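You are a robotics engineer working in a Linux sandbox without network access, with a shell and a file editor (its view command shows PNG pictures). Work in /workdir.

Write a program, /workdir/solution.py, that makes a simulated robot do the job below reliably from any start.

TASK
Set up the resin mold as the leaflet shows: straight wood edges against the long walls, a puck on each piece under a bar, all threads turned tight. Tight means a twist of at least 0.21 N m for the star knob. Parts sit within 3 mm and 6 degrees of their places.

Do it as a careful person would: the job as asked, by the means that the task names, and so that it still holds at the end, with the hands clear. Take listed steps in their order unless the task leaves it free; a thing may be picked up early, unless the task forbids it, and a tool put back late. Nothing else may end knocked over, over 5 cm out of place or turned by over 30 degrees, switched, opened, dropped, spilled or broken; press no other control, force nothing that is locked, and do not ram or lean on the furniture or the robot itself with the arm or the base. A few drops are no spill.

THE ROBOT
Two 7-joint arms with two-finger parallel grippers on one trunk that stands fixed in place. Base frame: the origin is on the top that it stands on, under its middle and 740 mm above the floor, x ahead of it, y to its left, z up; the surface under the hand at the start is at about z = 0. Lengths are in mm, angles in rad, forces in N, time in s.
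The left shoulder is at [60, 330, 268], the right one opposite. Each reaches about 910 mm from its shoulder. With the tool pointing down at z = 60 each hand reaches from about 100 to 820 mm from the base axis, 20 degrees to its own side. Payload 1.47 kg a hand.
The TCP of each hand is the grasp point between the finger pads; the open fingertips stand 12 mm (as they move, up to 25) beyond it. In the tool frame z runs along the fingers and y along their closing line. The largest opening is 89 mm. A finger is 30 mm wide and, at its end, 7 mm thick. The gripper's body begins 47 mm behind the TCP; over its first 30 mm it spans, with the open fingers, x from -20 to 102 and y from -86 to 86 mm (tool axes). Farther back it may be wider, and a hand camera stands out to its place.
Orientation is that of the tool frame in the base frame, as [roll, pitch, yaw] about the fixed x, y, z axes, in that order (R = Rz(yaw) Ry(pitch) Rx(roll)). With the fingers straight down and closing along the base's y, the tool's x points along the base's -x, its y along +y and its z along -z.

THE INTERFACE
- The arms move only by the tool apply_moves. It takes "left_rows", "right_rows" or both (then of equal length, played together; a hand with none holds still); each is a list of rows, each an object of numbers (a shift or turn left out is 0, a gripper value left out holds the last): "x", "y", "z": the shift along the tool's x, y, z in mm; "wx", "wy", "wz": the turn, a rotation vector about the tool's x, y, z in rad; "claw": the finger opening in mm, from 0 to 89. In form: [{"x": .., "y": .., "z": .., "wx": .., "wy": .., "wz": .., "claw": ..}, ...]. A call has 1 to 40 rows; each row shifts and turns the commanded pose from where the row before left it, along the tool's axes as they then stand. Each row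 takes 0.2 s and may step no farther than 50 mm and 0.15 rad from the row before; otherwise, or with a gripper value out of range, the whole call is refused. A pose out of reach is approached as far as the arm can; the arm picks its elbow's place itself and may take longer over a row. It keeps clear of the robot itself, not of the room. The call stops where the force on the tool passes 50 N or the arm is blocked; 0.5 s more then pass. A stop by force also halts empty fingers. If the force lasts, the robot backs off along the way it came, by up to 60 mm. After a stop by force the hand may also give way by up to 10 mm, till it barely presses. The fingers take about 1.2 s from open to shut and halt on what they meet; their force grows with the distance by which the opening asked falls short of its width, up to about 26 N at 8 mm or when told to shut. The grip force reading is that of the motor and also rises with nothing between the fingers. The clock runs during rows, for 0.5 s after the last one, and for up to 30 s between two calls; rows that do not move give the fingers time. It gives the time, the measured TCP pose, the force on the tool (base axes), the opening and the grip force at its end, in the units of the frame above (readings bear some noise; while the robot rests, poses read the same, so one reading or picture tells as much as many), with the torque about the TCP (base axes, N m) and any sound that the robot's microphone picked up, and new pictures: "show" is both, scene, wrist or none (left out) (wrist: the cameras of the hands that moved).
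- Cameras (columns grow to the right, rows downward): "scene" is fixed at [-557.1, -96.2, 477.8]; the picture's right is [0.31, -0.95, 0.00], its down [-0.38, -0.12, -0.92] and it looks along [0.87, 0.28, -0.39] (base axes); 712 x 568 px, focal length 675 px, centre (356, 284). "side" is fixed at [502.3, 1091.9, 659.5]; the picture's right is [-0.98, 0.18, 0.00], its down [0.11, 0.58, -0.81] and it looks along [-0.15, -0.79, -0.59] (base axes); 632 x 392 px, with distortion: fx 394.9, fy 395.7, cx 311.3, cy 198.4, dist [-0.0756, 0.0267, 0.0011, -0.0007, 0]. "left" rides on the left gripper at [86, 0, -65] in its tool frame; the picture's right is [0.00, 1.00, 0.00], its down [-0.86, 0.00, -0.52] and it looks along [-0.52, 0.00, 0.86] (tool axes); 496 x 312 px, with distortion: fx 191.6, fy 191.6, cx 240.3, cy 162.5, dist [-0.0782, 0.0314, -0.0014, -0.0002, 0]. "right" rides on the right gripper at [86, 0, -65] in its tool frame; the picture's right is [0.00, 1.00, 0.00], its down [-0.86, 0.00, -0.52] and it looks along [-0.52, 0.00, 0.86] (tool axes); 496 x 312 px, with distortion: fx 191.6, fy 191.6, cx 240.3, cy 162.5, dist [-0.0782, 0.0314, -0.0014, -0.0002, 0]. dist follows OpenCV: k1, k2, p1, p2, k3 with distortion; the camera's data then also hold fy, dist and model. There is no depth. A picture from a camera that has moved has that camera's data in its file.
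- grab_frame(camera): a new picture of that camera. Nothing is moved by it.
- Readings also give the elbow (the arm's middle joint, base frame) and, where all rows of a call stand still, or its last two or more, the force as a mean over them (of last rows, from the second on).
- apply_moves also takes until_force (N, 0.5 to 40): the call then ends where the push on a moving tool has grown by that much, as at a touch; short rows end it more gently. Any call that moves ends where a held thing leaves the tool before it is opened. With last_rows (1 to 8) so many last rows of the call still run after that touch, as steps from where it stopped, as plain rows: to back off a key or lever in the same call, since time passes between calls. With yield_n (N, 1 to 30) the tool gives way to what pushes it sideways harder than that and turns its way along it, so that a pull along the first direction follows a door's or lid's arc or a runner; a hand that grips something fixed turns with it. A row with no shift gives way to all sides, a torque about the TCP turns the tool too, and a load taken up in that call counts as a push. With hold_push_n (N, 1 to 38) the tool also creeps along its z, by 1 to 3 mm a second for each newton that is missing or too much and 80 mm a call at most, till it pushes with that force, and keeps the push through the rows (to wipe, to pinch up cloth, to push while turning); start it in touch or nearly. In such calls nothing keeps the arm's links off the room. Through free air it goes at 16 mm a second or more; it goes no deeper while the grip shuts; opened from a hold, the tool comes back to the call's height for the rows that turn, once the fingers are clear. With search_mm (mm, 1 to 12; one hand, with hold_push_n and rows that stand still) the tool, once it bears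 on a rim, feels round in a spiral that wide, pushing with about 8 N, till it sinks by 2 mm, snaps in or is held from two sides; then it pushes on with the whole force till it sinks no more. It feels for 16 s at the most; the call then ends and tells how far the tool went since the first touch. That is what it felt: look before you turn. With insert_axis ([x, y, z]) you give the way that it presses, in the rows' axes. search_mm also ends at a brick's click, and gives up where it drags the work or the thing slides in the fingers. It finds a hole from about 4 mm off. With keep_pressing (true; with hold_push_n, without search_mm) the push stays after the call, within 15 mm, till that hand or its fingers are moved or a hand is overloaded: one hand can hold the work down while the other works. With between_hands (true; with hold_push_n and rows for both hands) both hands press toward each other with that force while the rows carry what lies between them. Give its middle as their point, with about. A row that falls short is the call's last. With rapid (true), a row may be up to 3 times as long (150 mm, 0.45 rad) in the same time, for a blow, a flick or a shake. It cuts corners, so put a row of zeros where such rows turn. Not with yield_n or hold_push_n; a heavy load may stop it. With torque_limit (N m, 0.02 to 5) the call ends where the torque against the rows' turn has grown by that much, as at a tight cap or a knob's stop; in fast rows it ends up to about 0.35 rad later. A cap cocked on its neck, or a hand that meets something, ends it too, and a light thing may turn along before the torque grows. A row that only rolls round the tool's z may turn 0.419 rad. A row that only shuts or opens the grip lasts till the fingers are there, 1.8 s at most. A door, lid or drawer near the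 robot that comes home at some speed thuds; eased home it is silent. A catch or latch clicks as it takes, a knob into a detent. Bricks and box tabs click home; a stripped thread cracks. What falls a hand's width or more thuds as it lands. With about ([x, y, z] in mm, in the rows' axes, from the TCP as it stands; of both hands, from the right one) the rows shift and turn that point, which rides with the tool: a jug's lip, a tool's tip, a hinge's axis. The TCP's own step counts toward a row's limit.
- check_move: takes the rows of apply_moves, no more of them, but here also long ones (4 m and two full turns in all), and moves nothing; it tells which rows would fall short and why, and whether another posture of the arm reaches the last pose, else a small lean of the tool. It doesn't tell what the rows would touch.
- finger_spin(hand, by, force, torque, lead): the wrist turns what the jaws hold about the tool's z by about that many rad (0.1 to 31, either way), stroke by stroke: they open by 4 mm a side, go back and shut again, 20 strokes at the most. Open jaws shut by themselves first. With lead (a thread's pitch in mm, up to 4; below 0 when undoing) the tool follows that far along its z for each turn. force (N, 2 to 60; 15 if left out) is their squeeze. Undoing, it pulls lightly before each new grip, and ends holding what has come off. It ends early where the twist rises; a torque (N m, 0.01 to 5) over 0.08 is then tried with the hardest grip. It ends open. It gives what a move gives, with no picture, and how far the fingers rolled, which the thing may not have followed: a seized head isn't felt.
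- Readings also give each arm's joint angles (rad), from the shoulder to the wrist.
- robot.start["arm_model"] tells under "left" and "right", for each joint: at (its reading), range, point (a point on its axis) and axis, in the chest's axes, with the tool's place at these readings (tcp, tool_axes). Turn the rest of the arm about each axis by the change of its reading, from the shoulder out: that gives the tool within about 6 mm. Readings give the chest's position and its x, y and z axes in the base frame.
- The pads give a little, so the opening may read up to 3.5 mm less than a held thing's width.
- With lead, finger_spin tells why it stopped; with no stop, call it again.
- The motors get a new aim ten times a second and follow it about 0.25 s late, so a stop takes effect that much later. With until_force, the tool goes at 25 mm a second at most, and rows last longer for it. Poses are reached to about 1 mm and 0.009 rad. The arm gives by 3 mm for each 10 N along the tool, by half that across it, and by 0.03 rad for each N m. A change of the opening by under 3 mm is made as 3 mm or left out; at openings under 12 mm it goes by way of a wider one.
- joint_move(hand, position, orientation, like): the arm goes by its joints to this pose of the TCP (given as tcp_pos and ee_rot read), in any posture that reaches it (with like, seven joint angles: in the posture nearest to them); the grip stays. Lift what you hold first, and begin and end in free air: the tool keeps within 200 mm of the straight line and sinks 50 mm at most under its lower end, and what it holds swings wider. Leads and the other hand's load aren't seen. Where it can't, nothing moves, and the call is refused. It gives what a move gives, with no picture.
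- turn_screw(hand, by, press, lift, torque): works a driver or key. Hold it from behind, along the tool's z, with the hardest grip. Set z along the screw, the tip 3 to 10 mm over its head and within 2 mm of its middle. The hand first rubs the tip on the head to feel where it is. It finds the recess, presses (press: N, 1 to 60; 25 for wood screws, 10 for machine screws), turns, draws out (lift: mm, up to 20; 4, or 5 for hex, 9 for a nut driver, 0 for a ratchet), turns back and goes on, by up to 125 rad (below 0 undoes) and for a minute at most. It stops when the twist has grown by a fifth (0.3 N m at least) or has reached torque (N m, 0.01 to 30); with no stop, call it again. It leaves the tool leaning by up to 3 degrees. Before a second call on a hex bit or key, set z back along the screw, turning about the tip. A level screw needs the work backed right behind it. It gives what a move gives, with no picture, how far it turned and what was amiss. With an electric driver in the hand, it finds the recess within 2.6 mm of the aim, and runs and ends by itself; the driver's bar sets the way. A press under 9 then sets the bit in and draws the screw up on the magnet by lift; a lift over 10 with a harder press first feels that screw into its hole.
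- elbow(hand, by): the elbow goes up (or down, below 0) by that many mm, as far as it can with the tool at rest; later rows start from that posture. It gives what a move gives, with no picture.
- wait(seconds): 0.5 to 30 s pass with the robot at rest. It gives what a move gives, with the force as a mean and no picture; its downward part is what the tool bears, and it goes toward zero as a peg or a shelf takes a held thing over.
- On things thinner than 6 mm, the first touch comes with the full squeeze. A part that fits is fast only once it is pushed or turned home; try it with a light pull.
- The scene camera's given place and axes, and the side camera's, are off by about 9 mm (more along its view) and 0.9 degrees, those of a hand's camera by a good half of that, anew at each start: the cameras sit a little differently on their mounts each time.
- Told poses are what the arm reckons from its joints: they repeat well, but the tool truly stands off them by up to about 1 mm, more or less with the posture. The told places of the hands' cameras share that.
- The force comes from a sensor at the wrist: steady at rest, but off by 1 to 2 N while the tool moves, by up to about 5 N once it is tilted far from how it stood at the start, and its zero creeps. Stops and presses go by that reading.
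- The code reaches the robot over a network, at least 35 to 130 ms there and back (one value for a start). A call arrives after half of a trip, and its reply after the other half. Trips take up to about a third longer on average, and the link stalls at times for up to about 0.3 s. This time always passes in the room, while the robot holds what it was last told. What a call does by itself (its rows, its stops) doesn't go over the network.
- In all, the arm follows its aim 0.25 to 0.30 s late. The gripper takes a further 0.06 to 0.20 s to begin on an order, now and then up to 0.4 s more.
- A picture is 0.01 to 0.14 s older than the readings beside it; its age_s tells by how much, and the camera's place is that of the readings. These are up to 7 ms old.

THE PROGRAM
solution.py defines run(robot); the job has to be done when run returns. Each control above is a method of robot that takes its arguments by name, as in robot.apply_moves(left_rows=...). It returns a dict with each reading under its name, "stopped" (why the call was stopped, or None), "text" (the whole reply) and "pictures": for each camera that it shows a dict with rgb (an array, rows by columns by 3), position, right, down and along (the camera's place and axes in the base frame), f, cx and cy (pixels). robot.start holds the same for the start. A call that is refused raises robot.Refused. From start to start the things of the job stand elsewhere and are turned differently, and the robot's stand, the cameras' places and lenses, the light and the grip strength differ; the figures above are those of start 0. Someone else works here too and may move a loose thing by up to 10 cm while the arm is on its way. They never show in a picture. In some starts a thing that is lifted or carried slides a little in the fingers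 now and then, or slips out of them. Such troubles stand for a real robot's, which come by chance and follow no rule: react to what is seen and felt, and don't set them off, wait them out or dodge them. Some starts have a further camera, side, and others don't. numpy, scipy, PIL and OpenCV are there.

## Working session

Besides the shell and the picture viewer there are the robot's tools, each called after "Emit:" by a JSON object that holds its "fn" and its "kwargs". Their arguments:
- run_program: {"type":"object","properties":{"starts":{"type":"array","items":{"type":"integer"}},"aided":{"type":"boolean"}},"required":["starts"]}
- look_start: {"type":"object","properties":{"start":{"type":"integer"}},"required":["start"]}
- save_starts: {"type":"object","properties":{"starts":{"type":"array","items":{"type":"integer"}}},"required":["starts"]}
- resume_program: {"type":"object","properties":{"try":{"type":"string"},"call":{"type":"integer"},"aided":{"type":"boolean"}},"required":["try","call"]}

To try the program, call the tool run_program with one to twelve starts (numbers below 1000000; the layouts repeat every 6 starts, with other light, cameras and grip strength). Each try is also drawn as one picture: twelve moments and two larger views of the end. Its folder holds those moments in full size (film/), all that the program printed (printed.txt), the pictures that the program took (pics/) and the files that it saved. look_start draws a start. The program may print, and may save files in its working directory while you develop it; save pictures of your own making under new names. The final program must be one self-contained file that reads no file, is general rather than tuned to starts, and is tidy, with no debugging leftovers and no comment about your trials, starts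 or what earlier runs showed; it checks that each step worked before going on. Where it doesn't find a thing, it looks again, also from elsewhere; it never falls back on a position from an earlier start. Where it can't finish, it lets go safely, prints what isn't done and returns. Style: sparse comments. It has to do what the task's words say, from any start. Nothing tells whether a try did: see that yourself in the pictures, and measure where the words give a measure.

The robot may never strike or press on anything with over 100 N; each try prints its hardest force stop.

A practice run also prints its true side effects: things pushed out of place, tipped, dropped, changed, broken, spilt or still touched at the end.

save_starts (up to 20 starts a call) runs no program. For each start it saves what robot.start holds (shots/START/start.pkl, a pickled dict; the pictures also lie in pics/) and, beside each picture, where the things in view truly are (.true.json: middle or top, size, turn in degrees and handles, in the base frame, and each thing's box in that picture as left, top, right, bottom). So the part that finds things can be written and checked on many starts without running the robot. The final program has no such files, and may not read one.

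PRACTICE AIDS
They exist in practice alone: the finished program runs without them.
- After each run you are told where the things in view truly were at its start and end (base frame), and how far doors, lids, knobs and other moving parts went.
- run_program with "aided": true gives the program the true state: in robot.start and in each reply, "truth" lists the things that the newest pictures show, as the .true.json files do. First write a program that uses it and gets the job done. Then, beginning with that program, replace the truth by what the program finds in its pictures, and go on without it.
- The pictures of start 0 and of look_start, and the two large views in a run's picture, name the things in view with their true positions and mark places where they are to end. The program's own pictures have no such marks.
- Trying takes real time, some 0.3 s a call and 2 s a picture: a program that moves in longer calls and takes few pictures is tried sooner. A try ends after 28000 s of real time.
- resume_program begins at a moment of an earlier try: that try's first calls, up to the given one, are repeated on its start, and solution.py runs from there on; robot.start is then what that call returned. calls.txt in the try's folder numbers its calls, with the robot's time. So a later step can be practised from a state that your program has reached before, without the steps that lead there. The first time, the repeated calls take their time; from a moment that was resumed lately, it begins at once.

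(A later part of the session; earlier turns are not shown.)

```bash
cd /workdir && sed -n 1,420p src/m6_job.py
```

```text
# ---------------------------------------------------------------- grasps

THREAD = 6.5  # way of a knob from where its thread takes to its seat, in as many turns
TORQUES = (0.5, 0.5, 0.45, 0.4, 0.35)  # N m at the wrist; less is asked of fingers that slip over the lobes
WOOD_GAP = 18.0  # room for a finger between a wall and a piece of wood
PUSH_GAP = 18.0  # from a part to the middle of the shut fingers, as they come down beside it
ENTRY = {LONG: STUD_TOP, CROSS: 55, WALNUT: 55, MAPLE: 55, PUCK: 55, BAR: STUD_TOP, KNOB: STUD_TOP}

# Per kind: offset of the best grip, heights of the fingertips above its underside, greatest tilt for fitting it.
GRIPS = {LONG: (0, (18, 27), 0.3), CROSS: (0, (18, 27), 0.3), WALNUT: (10, (11,), 0.3), MAPLE: (-10, (11,), 0.3),
         PUCK: (0, (3.5, 2), 0.6), BAR: (0, (2,), 0.3), KNOB: (0, (6,), 0)}


class Grasp:
    """A tool pose in a part's frame, with the sides of the part that are up when it is taken and when it is left."""

    def __init__(self, tips, width, play, cost, fits=False, up=Z, then=Z):
        self.pose = tips @ at(z=-reach_of_tips(width))
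        self.width, self.opening = width, width + 2 * play
        self.cost, self.fits, self.up, self.then = cost, fits, up, then


def plain_grasps(kind):
    middle, lows, most_tilt = GRIPS[kind]
    offsets = np.array([0, -0.125, 0.125, -0.25, 0.25, -0.45, 0.45]) * kind.half[0] * (1 if kind.ways else 2.3)
    if kind in WOOD:
        offsets = np.r_[offsets[:3], np.array([-34, -20, 20, 34]) - middle]
    flips = (0, np.pi) if kind.ways == 1 else (0,)
    tilts = (0, 0.26, 0.52, 0.75, -0.35, -0.52)
    for offset, flip, tilt, low, play in itertools.product(offsets, flips, tilts, lows, (6, 3)):
        y = kind.points[abs(kind.points[:, 0] - middle - offset) < 15, 1]
        tips = (middle + offset, (y.max() + y.min()) / 2, low + 15 * np.sin(abs(tilt)))
        if kind.ways or tips[2] - offset * np.tan(tilt) < kind.height - 3.5:
            cost = 4 * abs(offset) / kind.half[0] + 4 * abs(tilt) + (low != lows[0]) + (6 - play) / 3
            fits = 0 <= tilt <= most_tilt and abs(offset) <= 0.26 * kind.half[0]
            yield Grasp(tool_pose(tips, flip, tilt), np.ptp(y) + 2 * (kind is KNOB), play, cost, fits)


def quarter_turns(kind):
    """The sides that are up before and after each turn that rights a part. From side or back it goes on end first."""
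    lying = [Y, -Y] * bool(kind.ways) + [-Z] * (not kind.reversible)
    pairs = []
    for pair in [(X, Z), (-X, Z), *itertools.product(lying, (X, -X))]:
        if not any(np.allclose(pair @ T[:3, :3], other) for other in pairs for T in kind.turns(True)):
            pairs.append(pair)
    return pairs


def toppled_grasp(kind, up, toward, then, lean, flip, shift, low):
    """A grasp that leans from one side of a part toward another; None unless it holds and clears the table."""
    y, z = flip * np.cross(up, toward), -up * np.cos(lean) - toward * np.sin(lean)
    tips = kind.centre + shift * kind.half[0] * X + (18 - 2 * low) * z
    if up[0] and then[0]:
        tips = tips + up * max(0, kind.half[0] - 30)
    for side in (up, then):
        tips = tips + side * max(0, ((kind.skin - tips) @ side).min() + low + 15 * norm(np.cross(side, z)))
    T = frame(np.c_[np.cross(y, z), y, z], tips)
    P = apply(inv(T), kind.skin)
    P = P[(abs(P[:, 0]) < 15) & (P[:, 2] < 0)]
    pads = [P[s * P[:, 1] > (s * P[:, 1]).max() - 0.5] for s in (1, -1)] if len(P) else []
    depth = min((-pad[abs(pad[:, 0]) < 10, 2].min(initial=0) for pad in pads), default=0)
    if depth < 3.5:
        return None
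    cost = 4 * abs(shift) + 3 * abs(lean - np.pi / 4 * (1 - up @ then)) + 12 / depth + (low - 2) / 5
    T = T @ at(y=(P[:, 1].max() + P[:, 1].min()) / 2)
    grasp = Grasp(T, np.ptp(P[:, 1]) + 2 * (kind is KNOB), 9 - low / 2, cost, False, up, then)
    balls = hand_balls(grasp.opening)
    C, r = apply(grasp.pose, balls[:, :3]), balls[:, 3]
    floor = min((C @ side - r).min() - (kind.skin @ side).min() for side in (up, then))
    return grasp if floor > 0.5 and (kind.distance(C) - r)[r > 9].min() > 5 else None


def grasps(kind):
    """The plain grasps, and those that turn a toppled part by a quarter or carry it as it lies."""
    found = list(plain_grasps(kind))
    shifts = (0, -0.3, 0.3, -0.6, 0.6) if kind.ways else (0, -0.4, 0.4)
    for (up, toward), *options in itertools.product(quarter_turns(kind), (1, -1), shifts, (2, 7)):
        found += [toppled_grasp(kind, up, toward, toward, lean, *options) for lean in np.radians([15, 30, 45, 60, 75])]
        found += [toppled_grasp(kind, up, toward, up, lean, *options) for lean in (0, 0.35)]
    return sorted(filter(None, found), key=lambda g: g.cost)


def detour(up):
    """The cost of the turns that are still needed with that side up."""
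    return 0 if up[2] > 0 else 15 if up[0] else 30


def pushes(part, heading):
    """Costs and tool poses in a part's frame that set the shut fingers behind it, to push it that way."""
    kind = part.kind
    P = apply(at(yaw=-heading) @ part.pose, kind.skin)
    (behind, _, bottom), (_, _, top) = P.min(0), P.max(0)
    steady = np.ptp(P[:, 0]) > 0.45 * (top - bottom) and not (kind.foot and upright(part.pose))
    for aside, flip, tilt in itertools.product((0, -6, 6, -11, 11), (1, -1), (0, 0.3, 0.52, -0.35, -0.52)):
        tips = behind - PUSH_GAP, P[:, 1].mean() + aside, max(bottom, 0) + 3 + 15 * np.sin(abs(tilt))
        T = at(yaw=heading) @ tool_pose(tips, flip * np.pi / 2, tilt) @ at(z=-reach_of_tips(0))
        if steady and tips[2] < top - 4:
            yield 4 * abs(tilt) + abs(aside) / 5, inv(part.pose) @ T


def clearing(kind, pose, T):
    """How far a hand at T rises to carry a part in that pose clear of the rest, or to get clear of the part."""
    bottom, top = kind.span(pose)
    return max(HOVER - bottom, top + 45 - T[2, 3])


def finishing_grips(kind):
    """Costs and tool poses about a knob on its stud, or about a piece of wood together with its wall."""
    if kind is KNOB:
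        return [(0, turn @ tool_pose((0, 0, 9 + reach_of_tips(31)), 0)) for turn in kind.turns()]
    return [(4 * tilt, tool_pose((GRIPS[kind][0], -LONG.half[1], 17 + 15 * np.sin(tilt)), flip, tilt)
             @ at(z=-reach_of_tips(OPEN))) for flip in (0, np.pi) for tilt in (0, 0.26)]


def sweep(q):
    """The postures of a wrist that turns a knob."""
    return [np.r_[q[:6], turn] for turn in np.linspace(-2.5, 2.5, 6)]


class Stop:
    """Where a hand takes or leaves a part: the part's pose and the arm's postures from above it down to it."""

    def __init__(self, cost, pose, track, thing):
        self.cost, self.pose, self.track, self.thing = cost, pose, track, thing


def cheapest(stops):
    return min(filter(None, stops), key=lambda s: s.cost, default=None)


# ---------------------------------------------------------------- the job

class Job:
    def __init__(self, robot):
        self.robot = robot
        self.arms = [Arm(robot, name) for name in ("left", "right")]
        self.world = World([arm.chain.shoulder for arm in self.arms])
        for arm, other in zip(self.arms, self.arms[::-1]):
            arm.world, arm.other = self.world, other
        self.active = self.arms[0]
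        self.views = []
        self.ways_in = {}
        self.way_back = None
        self.grasps = {kind: grasps(kind) for kind in GRIPS}

    # Getting about

    def parking(self, arm, postures, later=()):
        """Where the other arm may wait while this one goes through the postures, the best place first."""
        other = arm.other
        way = np.concatenate([np.linspace(a, b, 5) for a, b in zip([arm.q, *postures, *later], [*postures, *later])])
        Q = np.r_[other.q[None], other.parks()]
        moving = np.arange(len(Q)) > 0
        outside = np.maximum(0, -self.world.lookup(self.world.inset, other.chain.frames(Q)[3], -200))
        needed, now = arm.apart(np.array(postures), Q), arm.apart(arm.q[None], Q)
        cost = (crowding(arm.apart(way, Q) / 3) + 2 * crowding(needed) + outside / 100
                + 0.3 * norm(Q - other.q) + (crowding(other.gap(Q, True)) + 1 + other.dread(Q)) * moving)
        return [Q[i] for i in np.argsort(cost) if needed[i] > 17 and (now[i] > 25 or not i)]

    def go(self, arm, postures, later=(), retreat=True):
        """Brings the arm to the first posture, with room for the rest and, if it can be had, for the later ones."""
        other, goal = arm.other, postures[0]
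        for park in self.parking(arm, postures, later)[:4]:
            was, other.q = other.q, park
            possible = arm.route(goal)
            other.q = was
            if possible and ((park == was).all() or other.route(park)):
                other.travel(park)
                self.active = arm
                return arm.travel(goal)
        for park in self.parking(other, [other.q])[1:2] if retreat else ():
            arm.travel(park)
            return self.go(arm, postures, later, False)
        arm.shunned.append(goal)
        raise Trouble(f"the {arm.name} arm finds no free way")

    def visit(self, options, parking=True):
        """Brings a hand to the cheapest of the (cost, arm, pose) options that it can reach."""
        least, best = np.inf, None
        for cost, arm, T in sorted(options, key=lambda o: o[0]):
            if cost > least - 0.5:
                break
            strain, track = arm.station([T], not parking) if arm.hand_gap(T, arm.opening) > 25 else (np.inf, None)
            if cost + strain < least and arm.gap(track, True, not parking)[0] > 20:
                cost += strain + (arm.intrusion(track) if parking else 0)
                least, best = (cost, (arm, track[0])) if cost < least else (least, best)
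        if best is None:
            raise Trouble("there is no free pose to look from")
        arm, goal = best
        if parking:
            self.go(arm, [goal])
        else:
            arm.travel(goal)
        return arm

    # Looking

    def look_at(self, point, distance=280, arms=None, heading=None, unlike=()):
        options, point = [], lifted(point[:2], 10)
        seen = np.array([unit(point - view.pose[:3, 3]) for view in unlike]).reshape(-1, 3)
        for arm, yaw, tilt, far in itertools.product(
                arms or self.arms, np.arange(12) * np.pi / 6, (0.5, 0.25, 0, -0.25), (1, 1.3)):
            R = tool_pose((0, 0, 0), yaw, tilt)
            camera = R @ CAMERA
            T = frame(R[:3, :3], point - camera[:3, 3] - far * distance * camera[:3, 2])
            aside = 0 if heading is None else 3 * (1 - np.cos(yaw - heading))
            alike = 10 * np.exp(10 * (seen @ camera[:3, 2] - 1)).sum()
            options.append((4 * (0.5 - tilt) + 4 * (far - 1) + aside + alike + (arm is not self.active), arm, T))
        return self.visit(options).look()

    def look_around(self, headings, spot):
        """Pictures from above everything, over table that has been seen."""
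        for yaw, arm in itertools.product(headings, self.arms):
            self.world.map_table(self.views)
            side = np.sign(arm.chain.shoulder[1])
            places = grid((200, -80), (500, 400), 40).reshape(-1, 2)
            try:
                self.visit([(norm(p - spot) / 40, arm, tool_pose((p[0], side * p[1], 330), -side * yaw))
                            for p in places], parking=False)
            except Trouble:
                continue
            self.views.append(arm.look())

    def survey(self):
        world = self.world
        for arm in self.arms:
            self.views.append(View(self.robot.start["pictures"][arm.name], arm))
            arm.claw(OPEN)
            if arm.pose[2, 3] < 325:
                arm.glide(raised(arm.pose, 330 - arm.pose[2, 3]))
        for spot in ((320, 160), (440, 80), (240, 280)):
            self.look_around(np.radians([150, 60, -30, -120]), spot)
            found = detect(self.views, BASE, ((-100, -900), (1000, 900)), lambda P: P[..., 2] < 0)
            if found and found[0][0] > 1.2:
                world.base = calibrate(self.views, found[0][1], self.arms)
                world.leaflet = find_leaflet(self.views, world.base)
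                if world.leaflet is not None:
                    break
        else:
            raise Trouble("the base or the leaflet was not found")
        if world.base[:2, 1] @ world.leaflet[:2, 1] < 0:
            world.base = world.base @ at(yaw=np.pi)
        self.update_parts()
        for arm in self.arms:
            for k, distance in enumerate((215, 260, 215, 260)):
                heading = yaw_of(world.base) + k * np.pi / 2
                try:
                    self.views.append(self.look_at(world.base[:3, 3], distance, [arm], heading))
                except Trouble:
                    continue
        world.base = calibrate(self.views, world.base, self.arms)
        for arm in self.arms:
            centre_on_fingers(self.views, arm)
        self.take_stock()
        world.map_fixtures()
        self.views = []

    def update_parts(self):
        """Keeps the parts that are certain, and seeks the others in the pictures at hand."""
        world = self.world
        world.parts = [p for p in world.parts if p.sure]
        world.map_table(self.views)
        inside = world.cells[world.inset > 0]
        hints = []
        for kind, slots in STEPS:
            missing = len(slots) - sum(p.kind is kind for p in world.parts)
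            for score, T in detect(self.views, kind, (inside.min(0), inside.max(0)), world.taken) if missing else ():
                if missing and score > 0.9 and world.taken(apply(T, lifted(kind.inside, 1))).mean() < 0.15:
                    world.parts.append(self.settle(kind, T))
                    missing -= 1
                elif missing:
                    hints.append(T[:2, 3])
        world.map_clutter(self.views)
        return hints

    def settle(self, kind, T):
        """A detection refined in its best pictures."""
        def quality(view):
            return view.closeness(T[:2, 3]) * np.prod(shares(view, kind, T))

        views = sorted(self.views, key=quality)[-3:]
        T = right_way_round(views, kind, T)
        return Part(kind, slide_pose(views, kind, T, (3, 2, 2))[0], quality(views[-1]) > 0.4)

    def take_stock(self):
        """Looks until every part has been seen from close by. Those not found are entered below the table."""
        world, tried = self.world, []
        for _ in range(30):
            hints = self.update_parts()
            missing = [kind for kind, slots in STEPS for _ in slots[sum(p.kind is kind for p in world.parts):]]
            doubtful = [p.pose[:2, 3] for p in world.parts if not p.sure]
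            spots = doubtful + (hints + world.lookouts(world.base[:2, 3]) if missing else [])
            spots = [s for s in spots if all(norm(s - t) > 110 for t in tried)]
            if not spots:
                break
            group = [s for s in doubtful if norm(s - spots[0]) < 200]
            tried.append((spots[0] + np.mean(group + spots[:1], 0)) / 2)
            try:
                self.views.append(self.look_at(tried[-1]))
            except Trouble:
                continue
        for part in world.parts:
            part.sure = True
        world.parts += [Part(kind, raised(world.base, -500), False) for kind in missing]

    def seek(self, part, effort):
        """Finds a part anew, however it lies: about its last place first, then further off."""
        world, kind, tried = self.world, part.kind, []
        part.slot, last = None, apply(part.pose, kind.centre)[:2]
        for spot in [last, *world.lookouts(last)]:
            if len(tried) == effort or any(norm(spot - t) < 150 for t in tried):
                continue
            tried.append(spot)
            views = []
            for _ in range(7):
                try:
                    views.append(self.look_at(spot, 225 + kind.half[0] / 2, unlike=views))
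                except Trouble:
                    continue
                ballots = world.ballots(views[-4:], part, spot)
                places = densest(world.traces(ballots, spot), kind.half[0] + 10)
                log("traces", kind.name, spot, len(places))
                if len(places) > 5:
                    spot = places[:, :2].mean(0)
                elif len(views) > (len(tried) == 1):
                    break
                if len(places) > 5 and len(views) > 2:
                    T = any_pose(ballots, kind, places, upright(part.pose), lambda S: -7 < world.clearance(part, S) < 5)
                    votes = votes_for(ballots, kind, T)
                    log("found", kind.name, apply(T, kind.centre), T[2, :3], yaw_of(T), votes)
                    if votes[0] > max(0.4, 0.68 * votes.sum()):
                        world.thin_clutter(views, kind, T)
                        if world.clearance(part, T) > -7:
                            part.pose, part.sure = right_way_round(views, kind, T), True
                            return

    # Planning

    def stop(self, arm, kind, grip, pose, opening, thing, skip, extra=()):
        """Plans the way down to a grip on a part at the pose; extra tool poses must be reached afterwards."""
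        T, balls = pose @ grip, hand_balls(opening)
        if (norm(T[:2, 3] - arm.chain.shoulder[:2]) > 950 or (apply(T, balls[:, :3])[:, 2] < balls[:, 3]).any()
                or not len(arm.chain.postures(T, 40))):
            return None
        rise = clearing(kind, pose, T)
        gap = min(arm.hand_gap(above(T, h), opening, skip) for h in np.r_[0, 10, np.linspace(20, rise, 5)])
        if gap < 1 or arm.hand_gap(raised(T, rise), OPEN, skip) < 3:
            return None
        cost, track = arm.station([raised(T, rise), T, *extra])
        if cost < np.inf:
            cost += max(0, 5 - gap) / 2 + arm.intrusion(track[::2])
        return Stop(cost, pose, track, thing) if cost < np.inf else None

    def take_stop(self, arm, grasp, parts):
        stops = []
        for part in parts:
            poses = part.pose @ np.array(part.kind.turns(True))
            level = poses[:, 2, :3] @ grasp.up
            stops += [self.stop(arm, part.kind, grasp.pose, pose, grasp.opening, part, (part,))
                      for pose in poses[level > max(0.6, level.max() - 0.05)]]
        return cheapest(stops)

    def leave_stop(self, arm, grasp, kind, slots, skip):
        """The best way to one of the slots; remembered until something moves."""
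        if (arm, grasp) not in self.ways_in:
            self.ways_in[arm, grasp] = cheapest(
                self.stop(arm, kind, grasp.pose, self.world.base @ slot @ at(y=WOOD_GAP * (kind in WOOD)) @ turn,
                          grasp.width + 5, slot, skip) for slot in slots for turn in kind.turns())
        return self.ways_in[arm, grasp]

    def direct_plan(self, kind, parts, slots):
        """The cheapest way for one hand to take one of the parts straight to one of the slots."""
        best = None
        for grasp, arm in itertools.product(self.grasps[kind], self.arms):
            if best and grasp.cost > best[0] - 4:
                break
            leave = grasp.fits and self.leave_stop(arm, grasp, kind, slots, parts)
            take = leave and self.take_stop(arm, grasp, parts)
            if take:
                cost = grasp.cost + take.cost + leave.cost + (arm is not self.active)
                if not best or cost < best[0]:
                    best = cost, arm, grasp, take, leave
        return best

    def onward_cost(self, part, pose, slots):
        """What the next move toward a slot would cost with the part in that pose; infinite where there is none."""
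        was, part.pose = part.pose, pose
        if upright(pose):
            cost = (self.direct_plan(part.kind, [part], slots) or [np.inf])[0]
        else:
            turning = [g for g in self.grasps[part.kind] if not g.up @ g.then]
            cost = min((take[0] for take in itertools.islice(self.takes(turning, [part]), 3)), default=np.inf)
        part.pose = was
        return cost

    def takes(self, grasps, parts):
        for grasp, arm, part in itertools.product(grasps, self.arms, parts):
            stop = self.take_stop(arm, grasp, [part])
            if stop:
                yield grasp.cost + stop.cost, arm, grasp, stop

    def free_spots(self, part, rest):
        """Poses on bare table with room for the hand all round, the handiest first."""
        world, size = self.world, np.ptp(apply(rest, part.kind.skin), axis=0)
        cells = world.cells[::3, ::3][(world.inset[::3, ::3] > 50) & (world.cells[::3, ::3, 0] > 60)]
        reach = np.array([norm(cells - s[:2]) for s in world.shoulders])
        cost = ((norm(cells - part.pose[:2, 3]) + norm(cells - world.base[:2, 3])) / 400
                + np.maximum(0, abs(reach - 470) - 170).sum(0) / 150)
        room = np.minimum(world.distance(lifted(world.cells, 5), (part,)), world.inset)
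        spots = []
        for yaw in np.arange(0, 2 * np.pi, np.pi / 6) if part.kind.ways else [0]:
            outline = lifted(rim(rectangle(*size[:2]), 12)[0], 0) @ rz(yaw).T
            least = world.lookup(room, lifted(cells, 0)[:, None] + outline, 0).min(1)
            cramped = np.maximum(0, max(60, size[2] * 0.6) - least) / 30
            total = cost + cramped + 0.3 * (1 - np.cos(yaw - yaw_of(part.pose)))
            spots += [(c, at(*p, 0, yaw)) for c, p in zip(total[least > 28], cells[least > 28])]
        return [T for _, T in sorted(spots, key=lambda s: s[0])]
```

```bash
cd /workdir && sed -n 420,863p src/m6_job.py
```

```text
    def fetch_plan(self, kind, parts, slots):
        """A way to move or turn one of the parts onto a spot from which it can go on."""
        spots, tries, best = {}, Counter(), None
        takes = sorted(self.takes(self.grasps[kind], parts), key=lambda t: t[0] + detour(t[2].then))
        for cost, arm, grasp, take in takes:
            part, rest, tested = take.thing, kind.rest(grasp.then), []
            key, cost = (part, *grasp.then), cost + detour(grasp.then)
            tries[key] += 1
            if key not in spots:
                spots[key] = self.free_spots(part, rest)
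            for spot in spots[key][:600] if tries[key] <= max(4, 12 / len(parts)) else ():
                if len(tested) == 4 or (best and cost > best[0] - 9.5):
                    break
                if any(norm(between(spot, T) * [1, 1, 1, 0, 0, 60]) < 70 for T in tested):
                    continue
                leave = cheapest(self.stop(arm, kind, grasp.pose, spot @ turn @ rest, grasp.opening, None, (part,))
                                 for turn in kind.turns())
                if leave:
                    tested.append(spot)
                    total = cost + leave.cost + self.onward_cost(part, leave.pose, slots)
                    if total < (best[0] if best else np.inf):
                        best = total, arm, grasp, take, leave
        return best

    def push_plan(self, kind, parts, slots):
        """A way to push one of the parts along the table to where a hand has room to take it."""
        world, hand_gap, shifts = self.world, self.active.hand_gap, []
        turns = np.linspace(0, 2 * np.pi, 4 if kind.ways else 16, endpoint=False)
        for part, turn, length in itertools.product(parts, turns, (30, 60, 90)):
            heading = yaw_of(part.pose) + turn
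            shift = length * rz(heading)[:, 0]
            P = apply(part.pose, kind.skin[:400]) + np.linspace(0, 1, 9)[:, None, None] * shift
            room = np.minimum(world.distance(P, (part,)), world.lookup(world.inset, P, 0)).min(1)
            if room.min() > min(room[0], 6) - 4:
                futile = sum(norm(p - part.pose[:3, 3]) < 15 and way @ unit(shift) > 0.85 for p, way in part.pushed)
                gain = min(room[-1], 30) + min(world.body_distance(P[-1]).min(), 90) / 2 - 40 * futile
                shifts.append((gain, part, heading, shift))
        plans = []
        for gain, part, heading, shift in sorted(shifts, key=lambda s: -s[0]):
            options, stroke = [], shift + (PUSH_GAP - 10) * unit(shift)
            for (cost, grip), arm in itertools.product(pushes(part, heading), self.arms):
                way = [at(*stroke * t) @ part.pose @ grip for t in (0, 0.25, 0.5, 0.75, 1)]
                if min(hand_gap(T, 0, (part,)) for T in way) > 2:
                    stop = self.stop(arm, kind, grip, part.pose, 0, part, (part,), [way[-1], raised(way[-1], HOVER)])
                    options += [(cost + stop.cost - gain / 5, arm, grip, stop, stroke)] if stop else []
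            if options:
                plans.append(min(options, key=lambda o: o[0]))
                if self.onward_cost(part, at(*shift) @ part.pose, slots) < np.inf:
                    return plans[-1]
            if len(plans) == 6:
                break
        return min(plans, key=lambda o: o[0], default=None)

    # Handling

    def confirm(self, part, view):
        """Measures a loose part anew; anything unexpected is trouble."""
        kind = part.kind
        T, count = slide_pose([view], kind, part.pose, (8, 4, 2, 2))
        part.sure = count >= 10 and borne_out(view, kind, T, count)
        if not part.sure:
            raise Trouble(f"the {kind.name} is not where it was")
        part.pose = T
        return T

    def approach(self, arm, grip, opening, stop, later=()):
        """Brings the hand close over a loose part, with the opening given; returns the grip's pose on the part."""
        part = stop.thing
        turn = inv(part.pose) @ stop.pose
        self.go(arm, stop.track, later)
        if arm.opening < OPEN - 4:
            arm.claw(OPEN)
        view = arm.look()
        with arm.at_risk(stop.track[0]):
            T = self.confirm(part, view) @ turn @ grip
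        if right_way_round([view], part.kind, part.pose) is not part.pose:
            part.pose = part.pose @ at(yaw=np.pi)
            raise Trouble(f"the {part.kind.name} lies the other way round")
        arm.claw(opening)
        with arm.at_risk(stop.track[0]):
            if not arm.reaches(above(T, 50), T):
                raise Trouble(f"the {arm.name} hand does not get down to the {part.kind.name}")
            arm.glide(above(T, 50), above(T, 36))
        return T

    def take(self, arm, grasp, stop, later):
        part = stop.thing
        turn = inv(part.pose) @ stop.pose
        self.approach(arm, grasp.pose, grasp.opening, stop, later)
        with arm.at_risk(stop.track[0]):
            T = self.confirm(part, arm.look()) @ turn @ grasp.pose
            if arm.hand_gap(T, grasp.opening, (part,)) < 0:
                raise Trouble(f"there is no room for the fingers beside the {part.kind.name}")
            part.sure = False
            arm.glide(above(T, 28), T, size=4, until_force=6)
            arm.claw(0)
            if not -4.5 < arm.opening - grasp.width < 2.5:
                raise Trouble(f"the {part.kind.name} was not gripped")
        part.pose, part.sure = part.pose @ turn, True
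        arm.held, arm.in_hand, arm.grip = part, inv(grasp.pose), arm.opening
        self.way_back = grasp, Stop(0, part.pose, stop.track, None)
        arm.glide(raised(T, 10), raised(T, clearing(part.kind, part.pose, T)), size=(5, 25))

    def push(self, arm, grip, stop, stroke):
        part = stop.thing
        T = self.approach(arm, grip, 0, stop)
        part.sure = False
        part.pushed.append((part.pose[:3, 3], unit(stroke)))
        with arm.at_risk(stop.track[0]):
            arm.glide(T, size=4, until_force=6)
            part.pose = at(*stroke) @ part.pose
            arm.glide(at(*stroke) @ T, size=4, until_force=10)
            arm.glide(at(*-8 * unit(stroke)) @ arm.aim)
            arm.rise()
            arm.claw(OPEN)

    def measure_held(self, arm, view):
        """Corrects the held part's pose in the hand: slightly, unless the picture shows that it slid.

        Returns the count of matching points.
        """
        kind, expected = arm.held.kind, view.tool @ arm.in_hand
        turns = np.r_[1, 1, 1, np.full(3, bool(kind.ways))]
        axes = expected if abs(arm.in_hand[1, 2]) < 0.7 else expected @ frame(kind.rest(Y)[:3, :3], kind.centre)
        firm, loose = turns * [0.5, 0.4, 0.3, 0.002, 0.002, 0.004], turns * [3, 0.5, 3, 0.004, 0.05, 0.008]
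        T, count = fit_pose([view], kind, expected, firm, (3, 2, 2), "all", axes)
        slid, more = fit_pose([view], kind, expected, loose, (12, 6, 3, 2), "all", axes)
        log("held", between(expected, T), count, between(expected, slid), more)
        moved = more > 1.3 * count + 3 and (kind.ways or norm(between(expected, slid)) > 2)
        arm.in_hand = inv(view.tool) @ (slid if moved else T)
        return max(count, more)

    def measure_mold(self, view, guesses=()):
        """Refits the base and the walls and bars that sit loosely on it, also from guesses at a new place.

        Tells whether the picture bears the result out.
        """
        world = self.world
        walls = [p for p in world.parts if p.kind in (LONG, CROSS, BAR) and p.slot is not None]

        def fit(base, slack, reaches):
            def model(y):
                T = base @ twist(y[:6])
                poses = [T @ p.slot @ at(dx, dy, 0, turn) for p, (dx, dy, turn) in zip(walls, y[6:].reshape(-1, 3))]
                return [(view, view.pose, pose) for pose in (T, *poses)]

            sigma = [slack, slack, 0.5, 0.001, 0.001, 0.01 * slack] + [0.4, 0.4, 0.005] * len(walls)
            return (base, *robust_fit(model, len(sigma), [BASE] + [p.kind for p in walls], sigma, reaches, "top"))

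        fits = [fit(world.base, 1, (6, 3, 2))] + [fit(T, 8, (12, 8, 4, 2)) for T in guesses]
        base, x, spread, count = max(fits, key=lambda f: f[3])
        log("base", between(world.base, base @ twist(x[:6])), count, spread[:2], *[f[3] for f in fits[:len(guesses) * 9]])
        if count < 40 or spread[:2].max() > 0.93:
            return False
        world.move_base(base @ at(x[0], x[1], 0, x[5]))
        for wall, (dx, dy, turn) in zip(walls, x[6:].reshape(-1, 3)):
            wall.pose = world.base @ wall.slot @ at(dx, dy, 0, turn)
        return True

    def place_of(self, kind, slot):
        """Where a slot is now; cross walls and wood go by the long walls."""
        T = self.world.base @ slot
        if kind not in (CROSS, *WOOD):
            return T
        ends = [apply(p.pose @ inv(p.slot), np.array([slot[0, 3], p.slot[1, 3], 0]))
                for p in self.world.parts if p.kind is LONG]
        left, right = sorted(apply(inv(self.world.base), np.array(ends)).tolist(), key=lambda p: -p[1])
        x, y, _ = np.add(left, right) / 2
        return self.world.base @ at(x, y, 0, (right[0] - left[0]) / 136) @ at(-slot[0, 3]) @ slot

    def set_down(self, arm, grasp, stop):
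        """Sets the held part down where the stop says, off the mold's slots."""
        part = arm.held
        self.go(arm, stop.track)
        self.measure_held(arm, arm.look())
        T = stop.pose @ inv(arm.in_hand)
        with arm.at_risk(stop.track[0]):
            if not arm.reaches(raised(T, 12), T):
                raise Trouble(f"the {arm.name} hand does not get down with the {part.kind.name}")
            arm.move(raised(T, 16), size=5, until_force=6)
            if self.lower(arm, T) > 25:
                raise Trouble(f"something is in the way of the {part.kind.name}")
        part.pose, arm.held = stop.pose, None
        arm.claw(grasp.opening)
        self.confirm(part, self.step_back(arm, part))

    def fit(self, arm, grasp, stop):
        """Lowers the held part into its slot; where it does not go in, feels round for the place."""
        part, slot = arm.held, stop.thing
        kind, offset = part.kind, inv(self.world.base @ slot) @ stop.pose
        entry, screwing = ENTRY[kind] - stop.pose[2, 3], kind is KNOB
        postures = [*stop.track, *(sweep(stop.track[-1]) if screwing else ())]
        self.go(arm, postures)
        matches = []
        for attempt, nudge in enumerate([(0, 0), (0, 0), *circle(1.2, 6), *circle(2.2, 8)]):
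            view = arm.look()
            matches.append(self.measure_held(arm, view))
            if attempt > 1 and kind.ways and matches[-1] < 0.6 * matches[1]:
                raise Trouble(f"the {kind.name} has turned in the fingers")
            if not self.measure_mold(view) and not attempt:
                self.find_mold(arm)
                self.go(arm, postures)
            goal = self.place_of(kind, slot) @ offset
            T = goal @ at(*nudge) @ inv(arm.in_hand)
            log("off", between(raised(T, arm.pose[2, 3] - T[2, 3]), arm.pose))
            with arm.at_risk(stop.track[0]):
                if not attempt and not arm.reaches(raised(T, entry + 12), T):
                    raise Trouble(f"the {arm.name} hand does not get down with the {kind.name}")
            arm.move(raised(T, entry + 12), raised(T, entry + 4), size=(5, 2), until_force=6)
            if attempt:
                if self.lower(arm, raised(T, THREAD * screwing)) < (3.5 if screwing else 10):
                    break
                arm.glide(raised(arm.aim, T[2, 3] + entry + 12 - arm.aim[2, 3]), size=8)
        else:
            raise Trouble(f"the {kind.name} did not go in")
        part.pose, part.slot, arm.held = goal, slot, None
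        if screwing:
            self.tighten(arm)
        else:
            arm.claw(grasp.width + 5)
        self.inspect(arm, part, kind not in WOOD)

    def step_back(self, arm, part):
        """Rises from a part that was let go, and looks at it."""
        arm.glide(raised(arm.aim, 10), raised(arm.aim, clearing(part.kind, part.pose, arm.aim)), size=(5, 25))
        return arm.look()

    def inspect(self, arm, part, finished):
        """Measures whether a part that was let go on the mold sits where it should."""
        kind, view = part.kind, self.step_back(arm, part)
        self.measure_mold(view)
        place, turns = self.place_of(kind, part.slot), bool(kind.ways)
        guess = place if finished else part.pose
        T, count = fit_pose([view], kind, guess, [2, 2, 0, 0, 0, 0.03 * turns], (6, 3, 2))
        high = between(guess, fit_pose([view], kind, guess, [1, 1, 3, 0, 0.03, 0.03 * turns], (6, 3, 2), "all")[0])
        off = between(place, T)
        log("free z", high)
        log("left at", off, count, np.array(shares(view, kind, T)))
        part.sure = kind is KNOB or borne_out(view, kind, T, count)
        if not part.sure:
            raise Trouble(f"the {kind.name} is not where it was left")
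        # Studs and grooves set the place of the rest, provided that they are down.
        aside = norm(off[:2]) if kind is PUCK else off[1] if kind in WOOD else 0
        error = max(aside, high[2] + abs(high[4]) * kind.half[0] / 2 - 1.5) - 0.4 * part.misfits
        part.done = finished and error < 1.8
        part.pose = place if part.done else T
        if finished and not part.done:
            part.misfits += 1
            log("misfit", error)
            if kind not in (KNOB, *WOOD):
                part.slot = None

    def lower(self, arm, T):
        """Goes down as long as a light push gets it further; tells how far above T it ends."""
        for force in (5, 8, 10):
            drop = arm.aim[2, 3] - T[2, 3]
            marks = [max(drop - 8, 6), 6, -6] if drop > 6 else [-6]
            arm.move(*[raised(arm.aim, h - drop) for h in marks], size=(1.2, 4, 1.5)[-len(marks):], until_force=force)
            left = arm.pose[2, 3] - T[2, 3]
            log("left", left)
            if left < 2 or left > drop - 0.6 or (left < 10 and force > 5):
                break
        return left

    def finish(self, part):
        """Presses a piece of wood against its wall, or takes hold of a knob again to tighten it."""
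        kind, mold = part.kind, [p for p in self.world.parts if p.slot is not None]
        place = self.place_of(kind, part.slot)
        options = [(cost + (arm is not self.active), arm, grip, self.stop(arm, kind, grip, place, OPEN, part, mold))
                   for arm in self.arms for cost, grip in finishing_grips(kind)]
        options = [(cost + stop.cost, arm, grip, stop) for cost, arm, grip, stop in options if stop]
        if not options:
            raise Trouble(f"no hand gets to the {kind.name} on the mold")
        arm, grip, stop = min(options, key=lambda o: o[0])[1:]
        postures = [*stop.track, *(sweep(stop.track[-1]) if kind is KNOB else ())]
        self.go(arm, postures)
        arm.claw(OPEN if kind in WOOD else 45)
        if not self.measure_mold(arm.look()):
            self.find_mold(arm)
            self.go(arm, postures)
        place = self.place_of(kind, part.slot)
        T = place @ grip
        with arm.at_risk(stop.track[0]):
            if kind is KNOB:
                self.retighten(arm, T)
            else:
                part.sure = False
                self.pinch(arm, T, between(place, part.pose)[1] * place[:3, 1], kind)
        self.inspect(arm, part, True)

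    def pinch(self, arm, T, gap, kind):
        """Sets one finger behind a piece of wood and one outside its wall, and shuts the gap between the two."""
        span = 2 * kind.half[1] + 2 * LONG.half[1]
        start = at(*unit(gap) * max(0, norm(gap) + 3 - (OPEN - span) / 2)) @ T
        arm.glide(raised(start, 55))
        arm.glide(start, size=4, until_force=6)
        arm.move(T, size=2, until_force=10)
        arm.claw(0)
        log("pinch", arm.opening - span)
        if not -4.5 < arm.opening - span < 1:
            raise Trouble(f"the {kind.name} does not lie against its wall")
        arm.claw(span + 6)

    def retighten(self, arm, T):
        arm.glide(raised(T, 30))
        arm.glide(T, size=4, until_force=6)
        arm.read(arm.call("finger_spin", hand=arm.name, by=-2, lead=-1.0))
        arm.claw(0)
        self.tighten(arm)

    def tighten(self, arm):
        """Runs the knob down in long strokes of the wrist, then turns it tight."""
        step, way = np.pi / 8, arm.chain.sign[6]
        for _ in range(int(2.5 * THREAD)):
            count = int((2.5 - way * arm.q[6]) / step)
            if count > 0 and arm.rows([{"wz": step}] * count, torque_limit=0.1)["stopped"]:
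                break
            count = int((2.5 + way * arm.q[6]) / step) // 2 * 2
            arm.rows([{"claw": 40.0}, {"z": count / 16}] + [{"wz": -step}] * count + [{"claw": 0.0}, {}])
            log("stroke", arm.pose[:3, 3], arm.q[6], arm.opening)
        for torque in TORQUES:
            reply = arm.read(arm.call("finger_spin", hand=arm.name, by=12, torque=torque, lead=1.0))
            log("spin", arm.pose[:3, 3], reply["stopped"], reply.get("fingers rolled"))
            if "torque asked" in str(reply["stopped"]):
                return
        raise Trouble("the star knob did not get tight")

    def advance(self, kind, slots):
        """Moves one part of the kind onward; those that lie astray come first."""
        parts = [p for p in self.world.parts if p.kind is kind and not p.done]
        for part in parts:
            if not part.sure:
                self.retrieve(part, slots)
            if part.slot is not None:
                return self.finish(part)
        astray = [p for p in parts if p.pose[2, 3] > 5 or not upright(p.pose)]
        groups = [group for group in (astray, [p for p in parts if p not in astray]) if group]
        for group in groups:
            self.ways_in = {}
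            plan = self.direct_plan(kind, group, slots)
            if not plan and any(self.ways_in.values()):
                plan = self.fetch_plan(kind, group, slots)
            if plan:
                arm, grasp, take, leave = plan[1:]
                log(kind.name, arm.name, take.pose[:2, 3].round(), "->", leave.pose[:2, 3].round(), "slot" if leave.thing is not None else "spot", round(grasp.cost, 1), round(take.cost, 1), round(leave.cost, 1), take.track[-1], leave.track[-1], *[grasp.up, grasp.then, grasp.pose[:3, 2], grasp.pose[:3, 3]] * (not grasp.fits))
                self.take(arm, grasp, take, leave.track[[0, -1]])
                return (self.set_down if leave.thing is None else self.fit)(arm, grasp, leave)
        plan = any(self.ways_in.values()) and self.push_plan(kind, parts, slots)
        if plan:
            log("push plan", plan[0], plan[1].name, plan[3].pose[:2, 3], plan[4][:2], plan[3].track[-1])
            return self.push(*plan[1:])
        for arm in self.arms:
            arm.shunned.clear()
        for part in parts:
            part.sure = False
        raise Trouble(f"no hand can bring a {kind.name} to its place")

    def retrieve(self, part, slots):
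        """Seeks a part all over the table. Wood that lies in its compartment is left there."""
        self.seek(part, 30)
        if not part.sure:
            raise Trouble(f"a {part.kind.name} was not found")
        for slot in slots if part.kind in WOOD else ():
            off = between(self.place_of(part.kind, slot), part.pose)
            if (abs(off - [0, 11, 0, 0, 0, 0]) < [5, 14, 5, 0.2, 0.1, 0.15]).all():
                part.slot = slot

    def find_mold(self, arm=None):
        """Seeks the mold about its last place. For an arm that is about to work on it, a new place is trouble."""
        world, was = self.world, self.world.base
        view = self.look_at(was[:3, 3], 330, arm and [arm])
        found = detect([view], BASE, (was[:2, 3] - 290, was[:2, 3] + 290), lambda P: P[..., 2] < 0, "solid")
        self.measure_mold(view, [was] + [T @ at(yaw=np.pi * (T[:2, 0] @ was[:2, 0] < 0)) for _, T in found[:1]])
        if arm and norm(between(was, world.base) * [1, 1, 1, 0, 0, 100]) > 4:
            raise Trouble("the base was moved")

    def recover(self, kind):
        """Puts back what is held, lifts the hand clear, and checks on the mold and on other parts near the hand."""
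        arm = self.active
        if arm.held:
            arm.rise()
            self.set_down(arm, *self.way_back)
        near = arm.pose[:2, 3]
        arm.claw(min(OPEN, arm.opening + 5))
        arm.rise()
        arm.claw(OPEN)
        self.find_mold()
        view = self.look_at(near)
        neighbours = [p for p in self.world.parts if p.sure and p.slot is None and norm(p.pose[:2, 3] - near) < 220]
        for part in neighbours:
            seen, matching = shares(view, part.kind, part.pose)
            part.sure = seen < 0.5 or matching > 0.7
        for part in neighbours:
            if not part.sure and part.kind is not kind:
                self.seek(part, 1)

    def open_slots(self, slots):
        return [s for s in slots if not any(p.slot is s and p.done for p in self.world.parts)]

    def work(self):
        troubled = False
        for kind, slots in STEPS:
            for arm in self.arms:
                arm.shunned.clear()
            for _ in range(4 * len(slots) + 8):
                if not self.open_slots(slots):
                    break
                try:
                    if troubled:
                        self.recover(kind)
                    troubled = False
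                    log("@")
                    self.advance(kind, self.open_slots(slots))
                except FAULTS as trouble:
                    log("trouble", trouble)
                    print(f"Trying again: {trouble}")
                    troubled = True
            if self.open_slots(slots):
                raise Trouble(f"a {kind.name} could not be fitted")

    def let_go(self):
        """Sets down what is still held, right where it is, and takes the hand clear."""
        arm = self.active
        if arm.held:
            arm.move(raised(arm.aim, -arm.held.kind.span(arm.aim @ arm.in_hand)[0] - 5), size=4, until_force=5)
            arm.held = None
        arm.claw(min(OPEN, arm.opening + 5))
        arm.rise()


def run(robot):
    job = Job(robot)
    try:
        job.survey()
        job.work()
    except FAULTS as trouble:
        print(f"Stopped: {trouble}")
    try:
        job.let_go()
    except Trouble as trouble:
        print(f"The hand may not be clear: {trouble}")
    missing = [f"{len(job.open_slots(slots))} x {kind.name}" for kind, slots in STEPS if job.open_slots(slots)]
    print("Not done: " + ", ".join(missing) if missing else "The mold is set up.")
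```

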